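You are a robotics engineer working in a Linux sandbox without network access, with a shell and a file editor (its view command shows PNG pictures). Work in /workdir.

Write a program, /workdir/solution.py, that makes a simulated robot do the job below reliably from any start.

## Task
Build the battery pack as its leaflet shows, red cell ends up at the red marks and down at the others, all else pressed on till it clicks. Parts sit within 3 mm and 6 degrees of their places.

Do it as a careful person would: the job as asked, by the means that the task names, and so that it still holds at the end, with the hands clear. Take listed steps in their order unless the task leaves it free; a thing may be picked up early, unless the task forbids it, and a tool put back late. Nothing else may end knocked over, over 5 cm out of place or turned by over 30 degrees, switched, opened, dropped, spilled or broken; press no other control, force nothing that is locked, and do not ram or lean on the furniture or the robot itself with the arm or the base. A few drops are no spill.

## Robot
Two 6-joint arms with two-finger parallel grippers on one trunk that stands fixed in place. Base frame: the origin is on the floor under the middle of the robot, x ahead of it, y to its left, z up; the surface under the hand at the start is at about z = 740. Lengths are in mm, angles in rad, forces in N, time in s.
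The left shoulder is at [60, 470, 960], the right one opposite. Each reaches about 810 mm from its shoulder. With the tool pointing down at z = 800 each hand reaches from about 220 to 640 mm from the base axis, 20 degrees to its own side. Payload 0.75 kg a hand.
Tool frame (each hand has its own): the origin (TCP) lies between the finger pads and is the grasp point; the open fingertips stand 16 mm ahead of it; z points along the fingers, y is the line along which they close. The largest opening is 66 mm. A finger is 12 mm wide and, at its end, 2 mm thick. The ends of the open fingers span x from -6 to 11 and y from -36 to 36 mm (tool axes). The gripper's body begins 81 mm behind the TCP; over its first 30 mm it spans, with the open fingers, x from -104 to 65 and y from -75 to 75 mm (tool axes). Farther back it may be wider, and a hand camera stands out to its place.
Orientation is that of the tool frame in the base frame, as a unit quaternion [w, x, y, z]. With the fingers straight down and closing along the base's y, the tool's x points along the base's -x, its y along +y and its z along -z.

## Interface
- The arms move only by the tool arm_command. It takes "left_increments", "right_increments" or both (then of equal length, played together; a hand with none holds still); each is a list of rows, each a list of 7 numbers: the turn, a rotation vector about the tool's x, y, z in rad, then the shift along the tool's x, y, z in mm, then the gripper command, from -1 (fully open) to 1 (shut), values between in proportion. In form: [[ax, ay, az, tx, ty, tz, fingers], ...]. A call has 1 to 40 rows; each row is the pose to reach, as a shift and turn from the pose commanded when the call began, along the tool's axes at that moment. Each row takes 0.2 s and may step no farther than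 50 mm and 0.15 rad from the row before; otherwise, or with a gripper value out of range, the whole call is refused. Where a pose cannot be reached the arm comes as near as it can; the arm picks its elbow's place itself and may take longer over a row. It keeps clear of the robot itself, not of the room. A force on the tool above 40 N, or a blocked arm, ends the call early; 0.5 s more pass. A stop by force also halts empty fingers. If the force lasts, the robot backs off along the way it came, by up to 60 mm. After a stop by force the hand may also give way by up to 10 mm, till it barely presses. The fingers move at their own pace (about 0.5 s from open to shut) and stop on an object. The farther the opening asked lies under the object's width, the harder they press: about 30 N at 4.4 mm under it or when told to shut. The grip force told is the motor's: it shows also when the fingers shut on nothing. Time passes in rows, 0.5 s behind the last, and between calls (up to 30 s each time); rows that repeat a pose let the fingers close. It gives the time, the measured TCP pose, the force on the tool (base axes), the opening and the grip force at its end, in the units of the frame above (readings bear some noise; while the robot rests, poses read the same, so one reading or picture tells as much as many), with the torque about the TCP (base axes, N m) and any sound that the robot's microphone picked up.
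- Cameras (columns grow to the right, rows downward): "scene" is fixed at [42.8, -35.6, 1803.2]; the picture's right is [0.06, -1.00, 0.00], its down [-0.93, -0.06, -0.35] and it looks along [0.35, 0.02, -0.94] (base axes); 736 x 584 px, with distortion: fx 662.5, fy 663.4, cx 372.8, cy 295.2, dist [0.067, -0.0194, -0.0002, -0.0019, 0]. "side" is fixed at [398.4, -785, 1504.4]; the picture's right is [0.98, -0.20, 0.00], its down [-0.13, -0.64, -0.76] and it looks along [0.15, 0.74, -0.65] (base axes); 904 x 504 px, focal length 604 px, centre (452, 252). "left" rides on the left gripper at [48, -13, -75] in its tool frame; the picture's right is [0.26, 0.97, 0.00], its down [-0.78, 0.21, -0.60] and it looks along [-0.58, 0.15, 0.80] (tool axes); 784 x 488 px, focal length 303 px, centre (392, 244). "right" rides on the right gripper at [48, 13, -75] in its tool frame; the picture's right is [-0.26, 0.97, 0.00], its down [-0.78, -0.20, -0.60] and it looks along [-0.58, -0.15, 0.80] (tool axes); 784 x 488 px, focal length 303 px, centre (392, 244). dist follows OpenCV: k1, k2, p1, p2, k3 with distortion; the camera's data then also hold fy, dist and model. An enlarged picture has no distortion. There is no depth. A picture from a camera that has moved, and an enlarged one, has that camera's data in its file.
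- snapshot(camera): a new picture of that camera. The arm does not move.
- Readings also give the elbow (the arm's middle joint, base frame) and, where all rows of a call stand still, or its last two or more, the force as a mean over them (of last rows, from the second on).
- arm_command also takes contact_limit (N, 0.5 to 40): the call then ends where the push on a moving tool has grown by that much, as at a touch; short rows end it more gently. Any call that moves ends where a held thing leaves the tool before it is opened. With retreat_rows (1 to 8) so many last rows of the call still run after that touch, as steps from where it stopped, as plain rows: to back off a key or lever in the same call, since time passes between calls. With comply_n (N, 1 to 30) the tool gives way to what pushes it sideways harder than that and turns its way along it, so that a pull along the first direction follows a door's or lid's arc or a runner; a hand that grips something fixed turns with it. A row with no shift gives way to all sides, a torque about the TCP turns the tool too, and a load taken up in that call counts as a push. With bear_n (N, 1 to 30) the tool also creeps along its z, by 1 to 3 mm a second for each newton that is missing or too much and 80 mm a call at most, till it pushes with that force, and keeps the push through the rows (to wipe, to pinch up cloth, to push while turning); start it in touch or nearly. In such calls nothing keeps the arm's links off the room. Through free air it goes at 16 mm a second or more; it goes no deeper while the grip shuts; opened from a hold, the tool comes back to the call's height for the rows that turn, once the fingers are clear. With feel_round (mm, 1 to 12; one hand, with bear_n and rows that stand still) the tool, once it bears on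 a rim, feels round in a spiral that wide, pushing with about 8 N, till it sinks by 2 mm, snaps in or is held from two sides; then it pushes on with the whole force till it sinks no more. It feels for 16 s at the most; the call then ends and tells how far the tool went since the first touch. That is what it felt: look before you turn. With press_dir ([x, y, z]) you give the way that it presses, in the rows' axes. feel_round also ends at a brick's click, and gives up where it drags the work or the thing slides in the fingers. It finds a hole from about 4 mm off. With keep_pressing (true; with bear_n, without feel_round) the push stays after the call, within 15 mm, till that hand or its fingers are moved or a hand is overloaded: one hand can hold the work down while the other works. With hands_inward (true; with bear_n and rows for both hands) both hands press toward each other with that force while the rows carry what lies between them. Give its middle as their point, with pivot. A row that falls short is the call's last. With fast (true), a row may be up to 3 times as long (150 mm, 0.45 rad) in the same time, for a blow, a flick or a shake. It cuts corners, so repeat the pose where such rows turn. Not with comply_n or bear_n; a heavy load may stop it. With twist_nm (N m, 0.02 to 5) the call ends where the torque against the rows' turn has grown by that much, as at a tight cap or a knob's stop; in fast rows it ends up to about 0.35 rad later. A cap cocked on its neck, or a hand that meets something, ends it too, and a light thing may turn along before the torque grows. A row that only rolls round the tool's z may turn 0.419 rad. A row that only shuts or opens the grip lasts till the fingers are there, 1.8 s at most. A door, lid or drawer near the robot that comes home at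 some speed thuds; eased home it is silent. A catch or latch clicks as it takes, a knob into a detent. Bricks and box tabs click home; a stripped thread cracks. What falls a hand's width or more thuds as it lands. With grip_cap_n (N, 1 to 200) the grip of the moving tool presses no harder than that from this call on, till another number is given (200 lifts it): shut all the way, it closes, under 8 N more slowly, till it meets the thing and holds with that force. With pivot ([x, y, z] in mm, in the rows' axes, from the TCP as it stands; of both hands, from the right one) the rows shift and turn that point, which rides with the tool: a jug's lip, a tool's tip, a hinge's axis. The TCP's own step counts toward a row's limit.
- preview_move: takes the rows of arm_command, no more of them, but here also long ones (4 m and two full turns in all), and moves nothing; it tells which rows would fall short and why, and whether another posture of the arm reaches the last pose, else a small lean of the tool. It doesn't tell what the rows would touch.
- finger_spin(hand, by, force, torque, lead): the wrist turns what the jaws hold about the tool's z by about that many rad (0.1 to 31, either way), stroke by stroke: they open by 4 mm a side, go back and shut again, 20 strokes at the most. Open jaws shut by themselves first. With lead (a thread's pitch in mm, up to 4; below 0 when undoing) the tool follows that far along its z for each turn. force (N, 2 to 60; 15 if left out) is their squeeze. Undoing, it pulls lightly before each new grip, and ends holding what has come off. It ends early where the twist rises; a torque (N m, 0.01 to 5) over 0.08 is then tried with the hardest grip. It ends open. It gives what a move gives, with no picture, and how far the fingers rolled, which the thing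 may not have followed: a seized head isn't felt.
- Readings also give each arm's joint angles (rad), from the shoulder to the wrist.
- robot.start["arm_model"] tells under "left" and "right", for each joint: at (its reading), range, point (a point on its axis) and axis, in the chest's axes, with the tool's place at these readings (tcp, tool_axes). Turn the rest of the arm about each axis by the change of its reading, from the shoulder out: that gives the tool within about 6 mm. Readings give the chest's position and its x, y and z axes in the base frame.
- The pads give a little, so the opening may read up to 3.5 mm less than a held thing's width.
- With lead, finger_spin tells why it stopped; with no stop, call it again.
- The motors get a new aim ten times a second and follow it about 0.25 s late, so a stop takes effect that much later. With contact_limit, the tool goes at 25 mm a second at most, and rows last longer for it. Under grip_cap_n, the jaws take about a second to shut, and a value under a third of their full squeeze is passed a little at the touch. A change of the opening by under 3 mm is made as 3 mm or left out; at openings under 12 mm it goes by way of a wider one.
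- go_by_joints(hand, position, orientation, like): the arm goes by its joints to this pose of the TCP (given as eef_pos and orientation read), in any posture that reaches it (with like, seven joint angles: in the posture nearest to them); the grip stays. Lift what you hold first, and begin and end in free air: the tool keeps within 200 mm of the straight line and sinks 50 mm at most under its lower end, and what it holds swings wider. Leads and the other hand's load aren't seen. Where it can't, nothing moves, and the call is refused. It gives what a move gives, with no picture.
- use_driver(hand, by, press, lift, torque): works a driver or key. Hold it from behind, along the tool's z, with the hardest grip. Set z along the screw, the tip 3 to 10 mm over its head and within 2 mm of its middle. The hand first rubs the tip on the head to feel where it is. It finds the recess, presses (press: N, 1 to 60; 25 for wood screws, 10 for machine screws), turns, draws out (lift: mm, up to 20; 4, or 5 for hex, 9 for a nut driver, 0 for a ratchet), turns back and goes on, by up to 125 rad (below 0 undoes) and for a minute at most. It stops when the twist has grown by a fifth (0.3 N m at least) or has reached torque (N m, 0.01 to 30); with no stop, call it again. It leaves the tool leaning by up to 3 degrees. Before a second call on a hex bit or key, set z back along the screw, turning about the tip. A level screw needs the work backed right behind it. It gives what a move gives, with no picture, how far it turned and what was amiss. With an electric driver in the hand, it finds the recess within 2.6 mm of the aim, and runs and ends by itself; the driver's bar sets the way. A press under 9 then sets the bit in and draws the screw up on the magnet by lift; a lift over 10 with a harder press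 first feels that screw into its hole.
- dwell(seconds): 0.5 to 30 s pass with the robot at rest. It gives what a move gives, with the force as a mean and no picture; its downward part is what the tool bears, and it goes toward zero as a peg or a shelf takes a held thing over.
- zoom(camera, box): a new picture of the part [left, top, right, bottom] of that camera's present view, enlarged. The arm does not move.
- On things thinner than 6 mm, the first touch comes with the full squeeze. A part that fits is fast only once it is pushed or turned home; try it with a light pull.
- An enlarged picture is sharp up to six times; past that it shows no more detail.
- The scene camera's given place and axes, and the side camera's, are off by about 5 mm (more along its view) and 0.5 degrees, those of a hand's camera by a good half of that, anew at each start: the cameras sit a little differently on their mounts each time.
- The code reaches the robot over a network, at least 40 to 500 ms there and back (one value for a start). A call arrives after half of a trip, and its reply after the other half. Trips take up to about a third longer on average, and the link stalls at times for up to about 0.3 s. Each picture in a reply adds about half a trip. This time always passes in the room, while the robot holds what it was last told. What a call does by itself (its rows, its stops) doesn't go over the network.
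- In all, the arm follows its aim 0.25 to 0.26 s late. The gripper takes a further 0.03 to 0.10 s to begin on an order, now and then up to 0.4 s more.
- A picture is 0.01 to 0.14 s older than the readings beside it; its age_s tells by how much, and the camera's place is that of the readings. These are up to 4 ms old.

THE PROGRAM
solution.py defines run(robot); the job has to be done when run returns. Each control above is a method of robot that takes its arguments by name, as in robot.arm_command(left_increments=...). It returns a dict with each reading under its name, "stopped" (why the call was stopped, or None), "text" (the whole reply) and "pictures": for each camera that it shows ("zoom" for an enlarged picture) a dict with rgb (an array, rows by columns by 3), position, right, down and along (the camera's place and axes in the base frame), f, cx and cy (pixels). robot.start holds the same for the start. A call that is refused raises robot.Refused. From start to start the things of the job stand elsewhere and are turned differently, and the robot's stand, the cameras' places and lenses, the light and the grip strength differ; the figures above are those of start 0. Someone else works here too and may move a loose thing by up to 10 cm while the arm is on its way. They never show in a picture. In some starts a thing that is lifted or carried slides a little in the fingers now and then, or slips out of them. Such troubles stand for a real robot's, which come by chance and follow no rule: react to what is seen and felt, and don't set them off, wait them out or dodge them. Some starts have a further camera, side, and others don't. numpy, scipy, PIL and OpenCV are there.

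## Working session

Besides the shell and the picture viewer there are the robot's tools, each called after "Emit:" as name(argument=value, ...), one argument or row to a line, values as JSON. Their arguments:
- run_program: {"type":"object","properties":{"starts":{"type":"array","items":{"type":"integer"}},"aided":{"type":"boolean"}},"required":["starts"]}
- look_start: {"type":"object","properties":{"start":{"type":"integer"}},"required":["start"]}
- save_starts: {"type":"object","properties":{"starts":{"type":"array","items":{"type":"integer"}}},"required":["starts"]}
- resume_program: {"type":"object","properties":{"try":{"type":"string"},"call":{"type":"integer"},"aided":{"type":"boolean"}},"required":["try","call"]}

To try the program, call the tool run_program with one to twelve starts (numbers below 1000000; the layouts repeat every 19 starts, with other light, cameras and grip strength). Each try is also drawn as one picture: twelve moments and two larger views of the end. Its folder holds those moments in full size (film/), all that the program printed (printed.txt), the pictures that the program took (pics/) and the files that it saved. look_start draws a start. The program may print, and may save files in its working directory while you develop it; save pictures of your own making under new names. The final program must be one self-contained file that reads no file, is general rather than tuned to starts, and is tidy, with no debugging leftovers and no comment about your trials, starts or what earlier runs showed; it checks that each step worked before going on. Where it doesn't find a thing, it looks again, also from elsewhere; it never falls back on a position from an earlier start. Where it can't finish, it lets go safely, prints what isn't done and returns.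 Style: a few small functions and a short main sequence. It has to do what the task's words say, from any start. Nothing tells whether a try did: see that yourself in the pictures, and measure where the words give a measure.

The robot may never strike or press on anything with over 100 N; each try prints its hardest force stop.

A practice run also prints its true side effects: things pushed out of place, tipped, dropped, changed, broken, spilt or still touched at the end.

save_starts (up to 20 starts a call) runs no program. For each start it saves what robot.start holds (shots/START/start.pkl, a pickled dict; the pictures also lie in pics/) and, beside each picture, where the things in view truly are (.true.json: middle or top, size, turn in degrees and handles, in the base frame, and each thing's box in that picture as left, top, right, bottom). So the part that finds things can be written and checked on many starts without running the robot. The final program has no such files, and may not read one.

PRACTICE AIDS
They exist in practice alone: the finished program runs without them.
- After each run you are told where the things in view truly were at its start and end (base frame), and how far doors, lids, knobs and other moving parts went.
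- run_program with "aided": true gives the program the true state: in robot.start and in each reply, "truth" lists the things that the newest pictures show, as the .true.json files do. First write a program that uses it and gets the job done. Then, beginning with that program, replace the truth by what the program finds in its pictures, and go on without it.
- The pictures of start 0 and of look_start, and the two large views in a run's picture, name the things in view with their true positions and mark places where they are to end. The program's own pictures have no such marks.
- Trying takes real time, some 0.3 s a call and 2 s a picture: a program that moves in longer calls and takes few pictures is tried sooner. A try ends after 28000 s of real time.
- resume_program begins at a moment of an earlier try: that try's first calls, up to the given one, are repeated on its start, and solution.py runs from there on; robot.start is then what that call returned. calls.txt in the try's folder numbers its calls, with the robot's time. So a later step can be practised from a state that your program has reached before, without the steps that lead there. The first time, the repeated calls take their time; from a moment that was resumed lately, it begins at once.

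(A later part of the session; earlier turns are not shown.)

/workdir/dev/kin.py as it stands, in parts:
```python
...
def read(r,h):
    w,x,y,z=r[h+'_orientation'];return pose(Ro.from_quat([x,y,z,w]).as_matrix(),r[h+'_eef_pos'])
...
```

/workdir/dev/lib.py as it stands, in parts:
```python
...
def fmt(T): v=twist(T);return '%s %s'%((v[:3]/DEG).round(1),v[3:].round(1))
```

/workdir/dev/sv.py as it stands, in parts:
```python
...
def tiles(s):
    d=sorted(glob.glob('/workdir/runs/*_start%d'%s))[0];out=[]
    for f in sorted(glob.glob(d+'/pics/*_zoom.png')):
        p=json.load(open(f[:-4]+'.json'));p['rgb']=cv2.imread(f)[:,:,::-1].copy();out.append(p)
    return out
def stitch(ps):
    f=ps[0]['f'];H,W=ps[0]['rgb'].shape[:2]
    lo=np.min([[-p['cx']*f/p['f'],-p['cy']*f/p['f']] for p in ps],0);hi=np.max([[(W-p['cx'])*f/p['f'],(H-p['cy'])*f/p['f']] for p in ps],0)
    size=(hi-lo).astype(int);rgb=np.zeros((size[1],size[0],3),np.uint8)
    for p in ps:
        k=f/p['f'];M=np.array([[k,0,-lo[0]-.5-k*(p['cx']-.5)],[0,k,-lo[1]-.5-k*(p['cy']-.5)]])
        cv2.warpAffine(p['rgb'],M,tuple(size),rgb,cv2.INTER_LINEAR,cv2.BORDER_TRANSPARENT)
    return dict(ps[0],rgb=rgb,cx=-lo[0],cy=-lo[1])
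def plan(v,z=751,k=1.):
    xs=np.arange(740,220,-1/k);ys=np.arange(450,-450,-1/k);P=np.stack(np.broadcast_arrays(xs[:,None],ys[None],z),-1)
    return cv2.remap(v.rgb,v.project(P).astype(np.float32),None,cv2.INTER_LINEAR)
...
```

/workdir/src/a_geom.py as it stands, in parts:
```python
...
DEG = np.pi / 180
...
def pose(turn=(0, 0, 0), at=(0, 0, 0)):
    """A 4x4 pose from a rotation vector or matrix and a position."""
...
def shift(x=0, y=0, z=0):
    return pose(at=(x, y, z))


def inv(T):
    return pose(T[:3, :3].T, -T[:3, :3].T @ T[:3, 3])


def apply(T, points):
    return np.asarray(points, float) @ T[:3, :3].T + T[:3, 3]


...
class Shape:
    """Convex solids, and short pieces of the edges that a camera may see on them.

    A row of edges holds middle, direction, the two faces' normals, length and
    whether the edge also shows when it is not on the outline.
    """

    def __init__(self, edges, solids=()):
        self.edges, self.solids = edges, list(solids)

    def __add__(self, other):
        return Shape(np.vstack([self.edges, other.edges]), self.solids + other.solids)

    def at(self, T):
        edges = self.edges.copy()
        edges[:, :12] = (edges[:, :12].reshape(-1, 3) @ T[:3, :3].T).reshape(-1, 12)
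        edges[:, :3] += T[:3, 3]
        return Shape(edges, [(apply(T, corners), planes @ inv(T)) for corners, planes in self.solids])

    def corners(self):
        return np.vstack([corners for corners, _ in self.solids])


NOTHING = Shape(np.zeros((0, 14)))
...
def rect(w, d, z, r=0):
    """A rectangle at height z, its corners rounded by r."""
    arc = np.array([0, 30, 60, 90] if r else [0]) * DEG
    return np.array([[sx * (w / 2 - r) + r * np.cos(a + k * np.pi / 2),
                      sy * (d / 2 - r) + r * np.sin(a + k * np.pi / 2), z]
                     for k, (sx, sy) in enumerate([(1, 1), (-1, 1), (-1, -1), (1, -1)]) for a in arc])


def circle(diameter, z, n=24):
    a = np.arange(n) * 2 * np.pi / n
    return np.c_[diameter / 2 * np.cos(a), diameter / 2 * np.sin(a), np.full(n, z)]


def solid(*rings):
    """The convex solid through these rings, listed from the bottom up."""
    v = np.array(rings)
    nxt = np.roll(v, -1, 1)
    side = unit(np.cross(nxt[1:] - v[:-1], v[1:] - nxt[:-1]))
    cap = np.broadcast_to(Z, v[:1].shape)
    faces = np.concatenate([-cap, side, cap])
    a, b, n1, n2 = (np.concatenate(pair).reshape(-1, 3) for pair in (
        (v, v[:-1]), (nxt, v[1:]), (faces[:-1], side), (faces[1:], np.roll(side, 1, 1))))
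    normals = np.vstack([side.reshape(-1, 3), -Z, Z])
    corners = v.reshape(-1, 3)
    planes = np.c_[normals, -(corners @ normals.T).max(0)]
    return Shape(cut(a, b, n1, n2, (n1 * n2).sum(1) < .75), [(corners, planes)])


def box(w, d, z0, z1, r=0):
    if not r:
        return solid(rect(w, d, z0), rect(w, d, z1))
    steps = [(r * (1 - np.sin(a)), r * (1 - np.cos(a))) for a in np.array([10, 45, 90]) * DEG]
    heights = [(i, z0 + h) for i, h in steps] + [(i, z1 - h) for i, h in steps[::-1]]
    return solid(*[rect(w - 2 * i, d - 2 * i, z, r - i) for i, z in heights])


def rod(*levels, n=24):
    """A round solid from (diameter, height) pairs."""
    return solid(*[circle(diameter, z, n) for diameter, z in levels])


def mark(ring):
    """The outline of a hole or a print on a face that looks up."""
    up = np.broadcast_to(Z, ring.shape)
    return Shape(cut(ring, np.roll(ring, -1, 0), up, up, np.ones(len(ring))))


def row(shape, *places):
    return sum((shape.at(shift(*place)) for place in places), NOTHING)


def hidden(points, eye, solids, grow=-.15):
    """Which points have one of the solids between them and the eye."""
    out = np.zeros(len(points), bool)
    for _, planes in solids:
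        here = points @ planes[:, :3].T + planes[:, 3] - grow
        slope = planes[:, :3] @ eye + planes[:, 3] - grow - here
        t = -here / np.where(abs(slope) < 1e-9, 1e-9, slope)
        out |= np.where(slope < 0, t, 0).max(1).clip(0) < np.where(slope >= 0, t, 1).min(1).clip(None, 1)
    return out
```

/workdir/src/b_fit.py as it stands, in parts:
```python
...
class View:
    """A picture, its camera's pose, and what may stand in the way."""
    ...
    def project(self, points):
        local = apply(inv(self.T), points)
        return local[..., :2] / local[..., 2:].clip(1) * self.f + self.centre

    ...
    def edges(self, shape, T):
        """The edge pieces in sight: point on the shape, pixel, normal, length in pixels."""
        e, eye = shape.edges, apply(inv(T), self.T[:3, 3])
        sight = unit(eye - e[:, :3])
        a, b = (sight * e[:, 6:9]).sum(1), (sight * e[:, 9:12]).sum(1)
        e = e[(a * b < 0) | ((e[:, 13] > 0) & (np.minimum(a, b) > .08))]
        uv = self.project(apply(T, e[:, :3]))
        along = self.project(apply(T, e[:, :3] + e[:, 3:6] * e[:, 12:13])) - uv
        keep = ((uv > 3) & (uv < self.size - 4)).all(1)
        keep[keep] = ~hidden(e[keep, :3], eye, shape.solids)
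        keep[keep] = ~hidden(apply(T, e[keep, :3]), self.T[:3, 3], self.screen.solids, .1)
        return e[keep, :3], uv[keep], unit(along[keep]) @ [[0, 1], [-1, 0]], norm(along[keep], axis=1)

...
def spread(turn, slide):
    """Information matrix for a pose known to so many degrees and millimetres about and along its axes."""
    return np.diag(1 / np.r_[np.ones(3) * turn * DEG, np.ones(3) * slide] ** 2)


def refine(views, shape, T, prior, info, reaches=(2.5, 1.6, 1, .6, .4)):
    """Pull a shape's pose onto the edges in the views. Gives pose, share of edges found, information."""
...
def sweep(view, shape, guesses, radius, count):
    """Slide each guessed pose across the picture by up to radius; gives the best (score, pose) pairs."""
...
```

View /workdir/v/a.png

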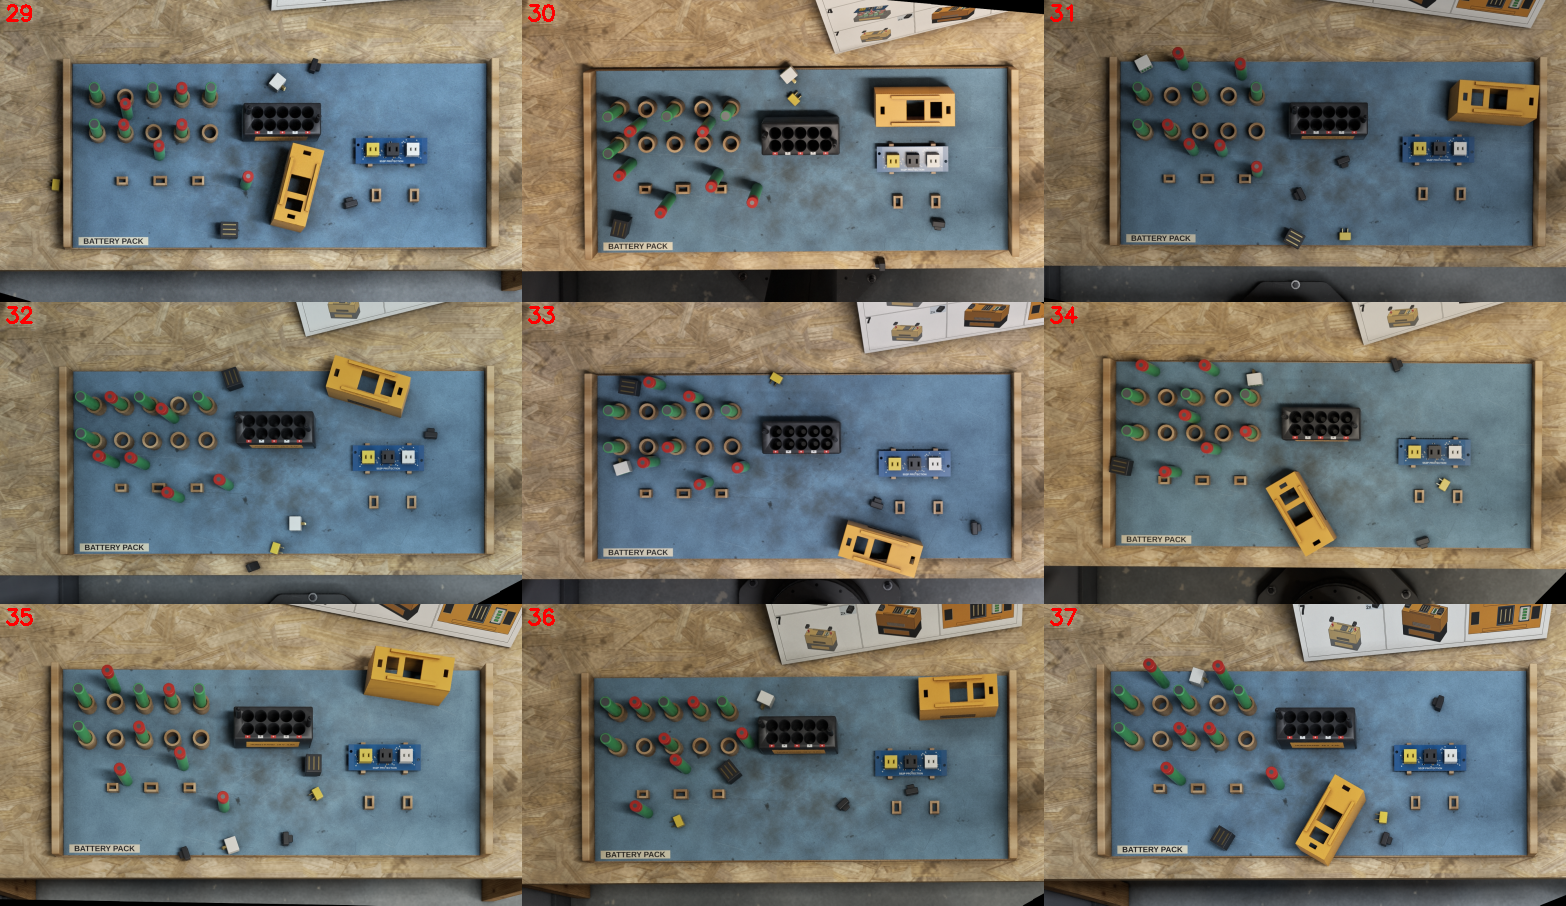

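View /workdir/v/b.png

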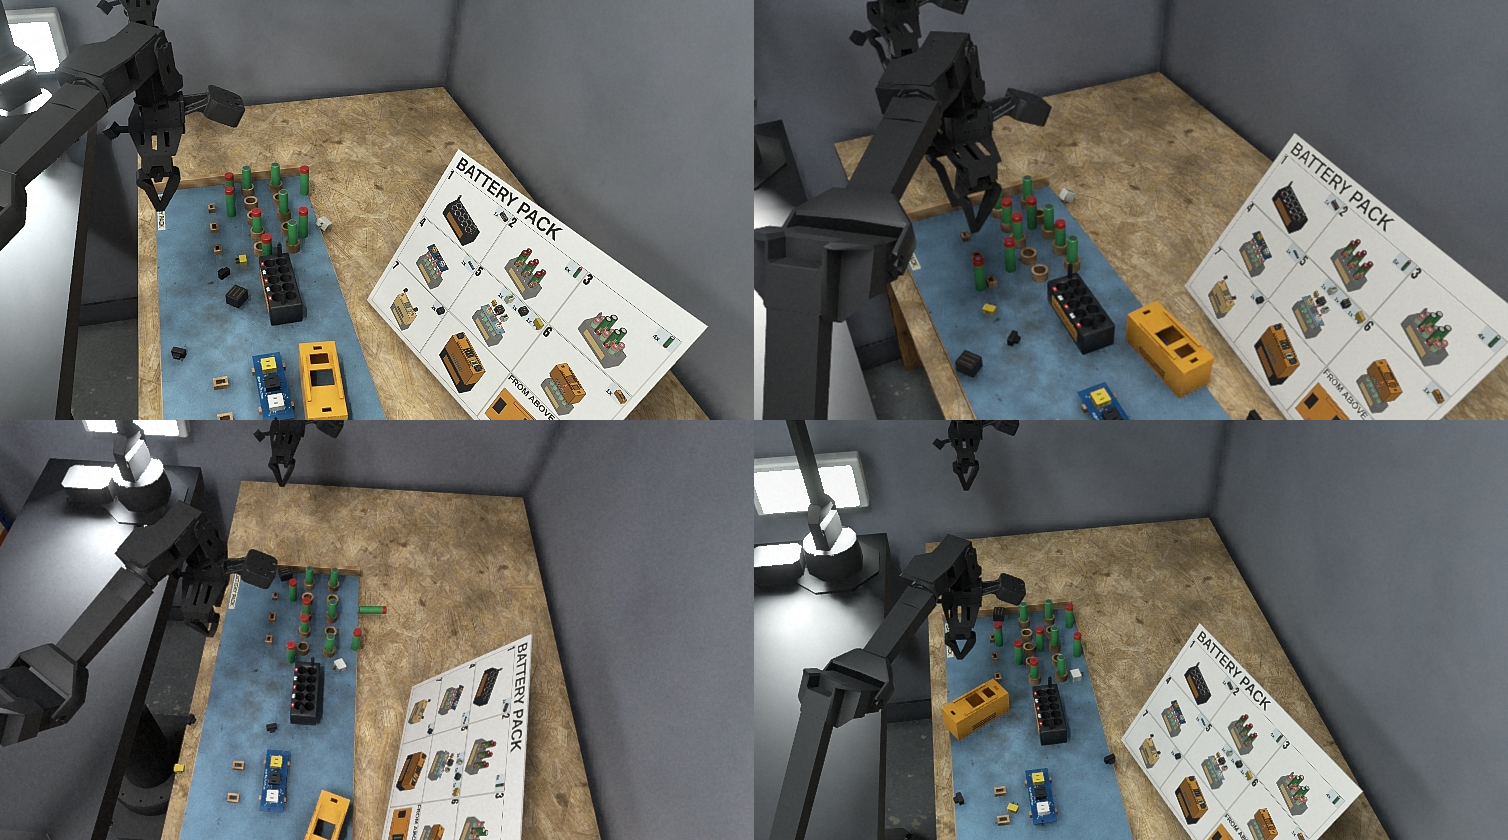

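```bash
cd /workdir && ls -l --time-style=full-iso runs/007*/calls.txt runs/008*/calls.txt | awk '{print $7,$9}' | sort | cut -c1-8,19- | tr '\n' ' '; python - <<'E'
import re
s=open('src/a_geom.py').read()
s=s.replace('''    """Convex solids, and short pieces of the edges that a camera may see on them.

    A row of edges holds middle, direction, the two faces' normals, length and
    whether the edge also shows when it is not on the outline.
    """
''','''    """Convex solids (corners, planes, colour), and short pieces of the edges that a camera may see on them.

    A row of edges holds middle, direction, the two faces' normals, length and whether
    the edge shows on the outline only (0), always (1) or off the outline only (2).
    """
''')
s=s.replace('''        return Shape(edges, [(apply(T, corners), planes @ inv(T)) for corners, planes in self.solids])

    def corners(self):
        return np.vstack([corners for corners, _ in self.solids])
''','''        return Shape(edges, [(apply(T, corners), planes @ inv(T), colour) for corners, planes, colour in self.solids])

    def dyed(self, colour):
        return Shape(self.edges, [(corners, planes, colour) for corners, planes, _ in self.solids])

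    def corners(self):
        return np.vstack([corners for corners, _, _ in self.solids])
''')
s=s.replace("[(corners, planes)])","[(corners, planes, None)])")
s=s.replace("for _, planes in solids:","for _, planes, _ in solids:")
s=s.replace('''    return solid(*[rect(w - 2 * i, d - 2 * i, z, r - i) for i, z in heights])
''','''    creases = box(w - .58 * r, d - .58 * r, z0 + .29 * r, z1 - .29 * r).edges
    creases[:, 13] = 2
    return solid(*[rect(w - 2 * i, d - 2 * i, z, r - i) for i, z in heights]) + Shape(creases)
''')
open('src/a_geom.py','w').write(s)
s=open('src/b_fit.py').read()
s=s.replace("e = e[(a * b < 0) | ((e[:, 13] > 0) & (np.minimum(a, b) > .08))]","e = e[((a * b < 0) & (e[:, 13] < 2)) | ((e[:, 13] > 0) & (np.minimum(a, b) > .1 * e[:, 13]))]")
open('src/b_fit.py','w').write(s)
E
cat > src/c_parts.py <<'E'
# ---------------------------------------------------------------- the parts

TABLE, MAT = 740, 751
TIP = np.array([3.6, 0, 16])  # middle of the fingertips' edge, in the tool frame
UPRIGHT, ON_HEAD = np.eye(4), pose(X * np.pi)
ON_X, ON_Y = pose(Y * np.pi / 2), pose(X * np.pi / 2)


class Kind:
    """A kind of part: its shape, how it can lie, the turns that leave it alike, and how it can be held.

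    A pinch is a point between two faces, their normal and their distance.
    Lead is how far the part goes into its seat.
    """

    def __init__(self, name, shape, colour, rests, turns=1, pinches=(), lead=0):
        self.name, self.shape, self.colour, self.rests, self.lead = name, shape, colour, rests, lead
        self.corners = shape.corners()
        self.middle = (self.corners.min(0) + self.corners.max(0)) / 2
        self.size = np.ptp(self.corners, axis=0)
        self.turns = np.array([pose(Z * 2 * np.pi * k / turns) for k in range(turns)])
        grips = []
        for (point, axis, width), pitch, side, depth in itertools.product(
                pinches, np.arange(0, 360, 7.5) * DEG, (1, -1), (5, 2.5, 0, -2)):
            ahead = pose(axis * pitch)[:3, :3] @ np.roll(axis, 1)
            R = np.c_[np.cross(side * axis, ahead), side * axis, ahead]
            grips.append((pose(R, point + depth * ahead - R @ TIP), width, depth))
        self.grips, self.widths, self.depths = (np.array([grip[i] for grip in grips]) for i in range(3))

    def lying(self, turn, x, y, ground):
        """The pose with this turn that has its middle over (x, y) and rests on the ground."""
        middle = apply(turn, self.middle)
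        return shift(x - middle[0], y - middle[1], ground - apply(turn, self.corners)[:, 2].min()) @ turn


def plug(name, colour, size, pins, extra=NOTHING, rests=(ON_X, ON_Y, UPRIGHT, ON_HEAD)):
    """A small block with pins under it."""
    w, d, h = size
    pinches = [(Z * h / 2, X, w), (Z * h / 2, Y, d)]
    return Kind(name, box(w, d, 0, h, 1).dyed(colour) + pins + extra, colour, rests, 2, pinches, 8)


def blades(apart, width):
    blade = solid(rect(.5, .55 * width, -8), rect(1.2, width, -6), rect(1.2, width, 0))
    return row(blade, (apart / 2,), (-apart / 2,))


def socket(x, colour, apart, width):
    return (box(21, 21, 1.6, 12.2).dyed(colour) + row(mark(rect(1.6, width, 12.2)), (apart / 2,), (-apart / 2,))).at(shift(x))


POSTS = (-57, 10), (57, -4)
HOLES = [(21 * i, y) for i in range(-2, 3) for y in (-10.5, 10.5)]
HOLDER = Kind("holder", box(130, 54, 0, 44, 3).dyed("black") + row(mark(circle(20.4, 44)), *HOLES)
              + row(mark(rect(8.75, 5, 44.2)), *[(21 * i, -23.25) for i in range(-2, 3)])
              + mark(rect(88.3, 14, 27.2)).at(shift(z=25.4) @ ON_Y)
              + row(rod((7.7, 44), (7.7, 72.5)) + rod((3.7, 72.5), (3.7, 76.8), (1, 80.8), n=12), *POSTS),
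              "black", [UPRIGHT])
CELL = Kind("cell", rod((16.6, -32.5), (18.2, -31.7), (18.2, 23.5)).dyed("green")
            + rod((18.2, 23.5), (18.2, 31.7), (16.6, 32.5)).dyed("red"),
            "green", [UPRIGHT, ON_HEAD, ON_Y], 24, [(Z * z, X, 18.2) for z in (-22, 22)], 37)
BOARD = Kind("board", box(122, 43.8, 0, 1.6) + row(mark(circle(4.9, 1.6, 12)), *POSTS)
             + socket(-34, "yellow", 8.9, 5.5) + socket(0, "black", 12, 8.3) + socket(34, "white", 8, 4.4),
             "white", [UPRIGHT], 1, [(Z * 7.5, Y, 21)], 8.3)
FUSE = plug("fuse", "yellow", (19, 10, 13), blades(8.8, 5.2))
BLOCK = plug("terminal block", "black", (26, 30, 21), blades(12, 8), row(mark(rect(2, 22.4, 21)), (-8,), (0,), (8,)))
GAUGE = plug("gauge", "white", (16, 24, 20), blades(8, 4.2))
BUTTON = plug("button", "black", (14, 22, 9), solid(rect(3.6, 9.6, -8), rect(6, 12, -6.8), rect(6, 12, 0)).dyed("black"))
LID = Kind("lid", box(130, 54, 0, 60).dyed("orange") + row(box(80, 3.5, 60, 63.5), (0, 20.5), (0, -20.5))
           + mark(rect(28.7, 32.7, 60)) + row(mark(rect(18.7, 26.7, 60)), (34,)) + row(mark(rect(6.5, 12.3, 60)), (54,), (-54,)),
           "orange", [UPRIGHT], 1, [(Z * 48, Y, 54)], 62)
E
cd dev && cat > t2.py <<'E'
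from sv import *
import json
def truth(s):
    return json.load(open(glob.glob('/workdir/shots/%d/pics/*scene.true.json'%(s%19))[0]))
print(truth(0)[10] if isinstance(truth(0),list) else truth(0).keys())
E
python t2.py; cat tr.py
```

```text
00:00:00 runs/007_start19/calls.txt 00:00:00 runs/007_start20/calls.txt 00:00:00 runs/007_start21/calls.txt 00:00:00 runs/007_start22/calls.txt 00:00:00 runs/007_start23/calls.txt 00:00:00 runs/007_start24/calls.txt 00:00:00 runs/007_start25/calls.txt 00:00:00 runs/007_start26/calls.txt 00:00:00 runs/007_start27/calls.txt 00:00:00 runs/007_start28/calls.txt 00:00:00 runs/008_start29/calls.txt 00:00:00 runs/008_start30/calls.txt 00:00:00 runs/008_start31/calls.txt 00:00:00 runs/008_start32/calls.txt 00:00:00 runs/008_start33/calls.txt 00:00:00 runs/008_start34/calls.txt 00:00:00 runs/008_start35/calls.txt 00:00:00 runs/008_start36/calls.txt 00:00:00 runs/008_start37/calls.txt dict_keys(['time_s', 'things'])
import json,glob
def truth(i):
    out={}
    for f in glob.glob(f'/workdir/shots/{i}/pics/*.true.json'):
        for t in json.load(open(f))['things']:
            out[(t['name'],tuple(t['centre']))]=t
    return sorted(out.values(),key=lambda t:(t['name'],t['centre']))
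if __name__=='__main__':
  for i in range(19):
    T=truth(i)
    print('==',i)
    print(' cells',' '.join('(%d,%d,t%d%s)'%(t['centre'][0],t['centre'][1],t['tilt'],(' yaw%d'%t['yaw'] if t['tilt']==90 else '')) for t in T if 'cell' in t['name']))
    print(' ',' | '.join('%s %s y%d t%d'%(t['name'].split()[-1],[int(c) for c in t['centre']],t['yaw'],t['tilt']) for t in T if 'battery cell' != t['name']))
```

```bash
cd /workdir/dev && cat > t2.py <<'E'
from sv import *
from tr import truth
import collections
C=collections.defaultdict(list)
for s in range(19,38):
    v=View(stitch(tiles(s)));T=truth(s%19)
    P=plan(v,k=.5).astype(float);blue=P[(P[...,2]>1.15*P[...,0])&(P[...,1]>1.1*P[...,0])];ref=np.median(blue,0)
    b=[t for t in T if 'board' in t['name']][0]['centre'];W=pose(-Z*np.pi/2,(514,b[1]+190,751))
    c=sweep(v,HOLDER.shape,[W@pose(Z*a*DEG) for a in(-2,0,2)],30,3)
    H,q,_=max([refine([v],HOLDER.shape,T_,T_,spread(np.array([.1,.1,5]),np.array([20,20,.1]))) for _,T_ in c],key=lambda x:x[1])
    d=H[:3,3]-W[:3,3];print(s,ref,fmt(H),round(q,2))
    def at(p,r=3):
        u,w=v.project(np.array(p)+d).astype(int);return np.median(v.rgb[w-r:w+r+1,u-r:u+r+1].reshape(-1,3),0)
    def add(n,c):
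        L=np.log((c+10)/(ref+10));C[n].append([L[0]-L[1],L[2]-L[1],L.mean()])
    for t in T:
        n=t['name'].split()[-1];c=np.array(t['centre'],float)
        if n=='cell':
            add('green',at(c+[0,0,8 if t['tilt']!=90 else 0],2))
            if t['tilt']==0: add('red',at(c+[6,0,32.5],1))
        elif n=='lid': add(n,at(c+[0,0,30]+pose(Z*t['yaw']*DEG)[:3,0]*-33))
        elif n=='board': add('sy',at(c+[7,34,6],2));add('sw',at(c+[7,-34,6],2))
        else: add(n,at(c+[0,0,4],4))
    for p in ((700,300,740),(660,50,740),(275,200,740),(680,200,740)): add('table',at(p))
    add('ring',at([496,90+b[1]+220+12,770],1))
for n,c in C.items(): c=np.array(c);print('%-7s'%n,'med',np.median(c,0),'lo',np.percentile(c,6,0),'hi',np.percentile(c,94,0))
E
python t2.py
```

```text
19 [112. 139. 157.] [ -0.    0.2 -90.1] [515.8 -27.4 751.2] 0.77
20 [106. 143. 169.] [ -0.1   0.2 -90. ] [507.  -22.2 748.5] 0.74
21 [ 83. 107. 123.] [  0.2  -0.2 -89.6] [507.5 -30.7 750.1] 0.7
22 [106. 135. 157.] [ -0.1   0.1 -89.9] [506.1 -21.8 747.7] 0.65
23 [103. 128. 146.] [  0.1   0.  -90.3] [520.5 -25.  752.4] 0.7
24 [ 85. 106. 123.] [ -0.1   0.1 -89.9] [517.4 -75.  752.5] 0.69
25 [112. 150. 173.] [  0.   -0.1 -89.4] [523.  -30.8 753.9] 0.71
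26 [ 98. 126. 143.] [ -0.2  -0.  -89.9] [502.1 -84.1 744.9] 0.72
27 [112. 141. 157.] [ -0.    0.1 -90.1] [510.5  13.5 749.3] 0.71
28 [ 93. 118. 119.] [  0.2  -0.1 -90. ] [514.2 -22.4 752.3] 0.68
29 [ 94. 124. 150.] [  0.    0.1 -89.9] [521.4 -31.3 753.2] 0.77
30 [103. 123. 135.] [  0.2  -0.1 -89.6] [512.8 -32.5 751.3] 0.67
31 [ 73.  94. 110.] [  0.1  -0.1 -90.1] [524.7 -36.4 753.1] 0.72
32 [ 84. 113. 135.] [  0.   -0.1 -90. ] [513.3 -30.3 750.4] 0.67
33 [ 91. 115. 140.] [  0.    0.  -89.9] [506.4 -35.3 750.3] 0.73
34 [ 98. 120. 128.] [  0.2  -0.  -90.4] [526.7 -31.5 752.4] 0.69
35 [101. 127. 142.] [ -0.1   0.  -90. ] [516.8 -19.3 752.2] 0.68
36 [ 81. 103. 114.] [ -0.1   0.1 -89.7] [507.5 -29.9 749. ] 0.71
37 [ 92. 120. 144.] [ -0.1   0.1 -89.8] [515.1 -24.5 752.5] 0.71
green   med [ 0.23 -0.47 -0.36] lo [-0.53 -0.6  -0.57] hi [ 1.32 -0.12 -0.2 ]
red     med [ 0.7  -0.14 -0.32] lo [ 0.22 -0.23 -0.47] hi [ 1.39 -0.1  -0.08]
lid     med [ 0.45 -0.92  0.15] lo [ 0.41 -1.01  0.09] hi [ 0.5  -0.72  0.32]
fuse    med [ 0.31 -0.95  0.17] lo [ 0.26 -1.1  -0.41] hi [ 0.36 -0.35  0.42]
gauge   med [ 0.22 -0.16  0.51] lo [ 0.21 -0.17  0.43] hi [ 0.23 -0.13  0.56]
sy      med [ 0.31 -0.81  0.29] lo [ 0.29 -0.93  0.22] hi [ 0.33 -0.72  0.35]
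sw      med [ 0.22 -0.16  0.6 ] lo [ 0.21 -0.17  0.5 ] hi [ 0.24 -0.13  0.65]
button  med [ 0.2  -0.1  -0.67] lo [ 0.19 -0.12 -1.01] hi [ 0.22 -0.08 -0.27]
block   med [ 0.21 -0.1  -0.65] lo [ 0.19 -0.29 -0.94] hi [ 0.3  -0.07 -0.42]
table   med [ 0.37 -0.41  0.07] lo [ 0.33 -0.44 -0.06] hi [ 0.39 -0.33  0.22]
ring    med [ 0.41 -0.42  0.09] lo [ 0.36 -0.45 -0.35] hi [ 0.45 -0.3   0.13]
```

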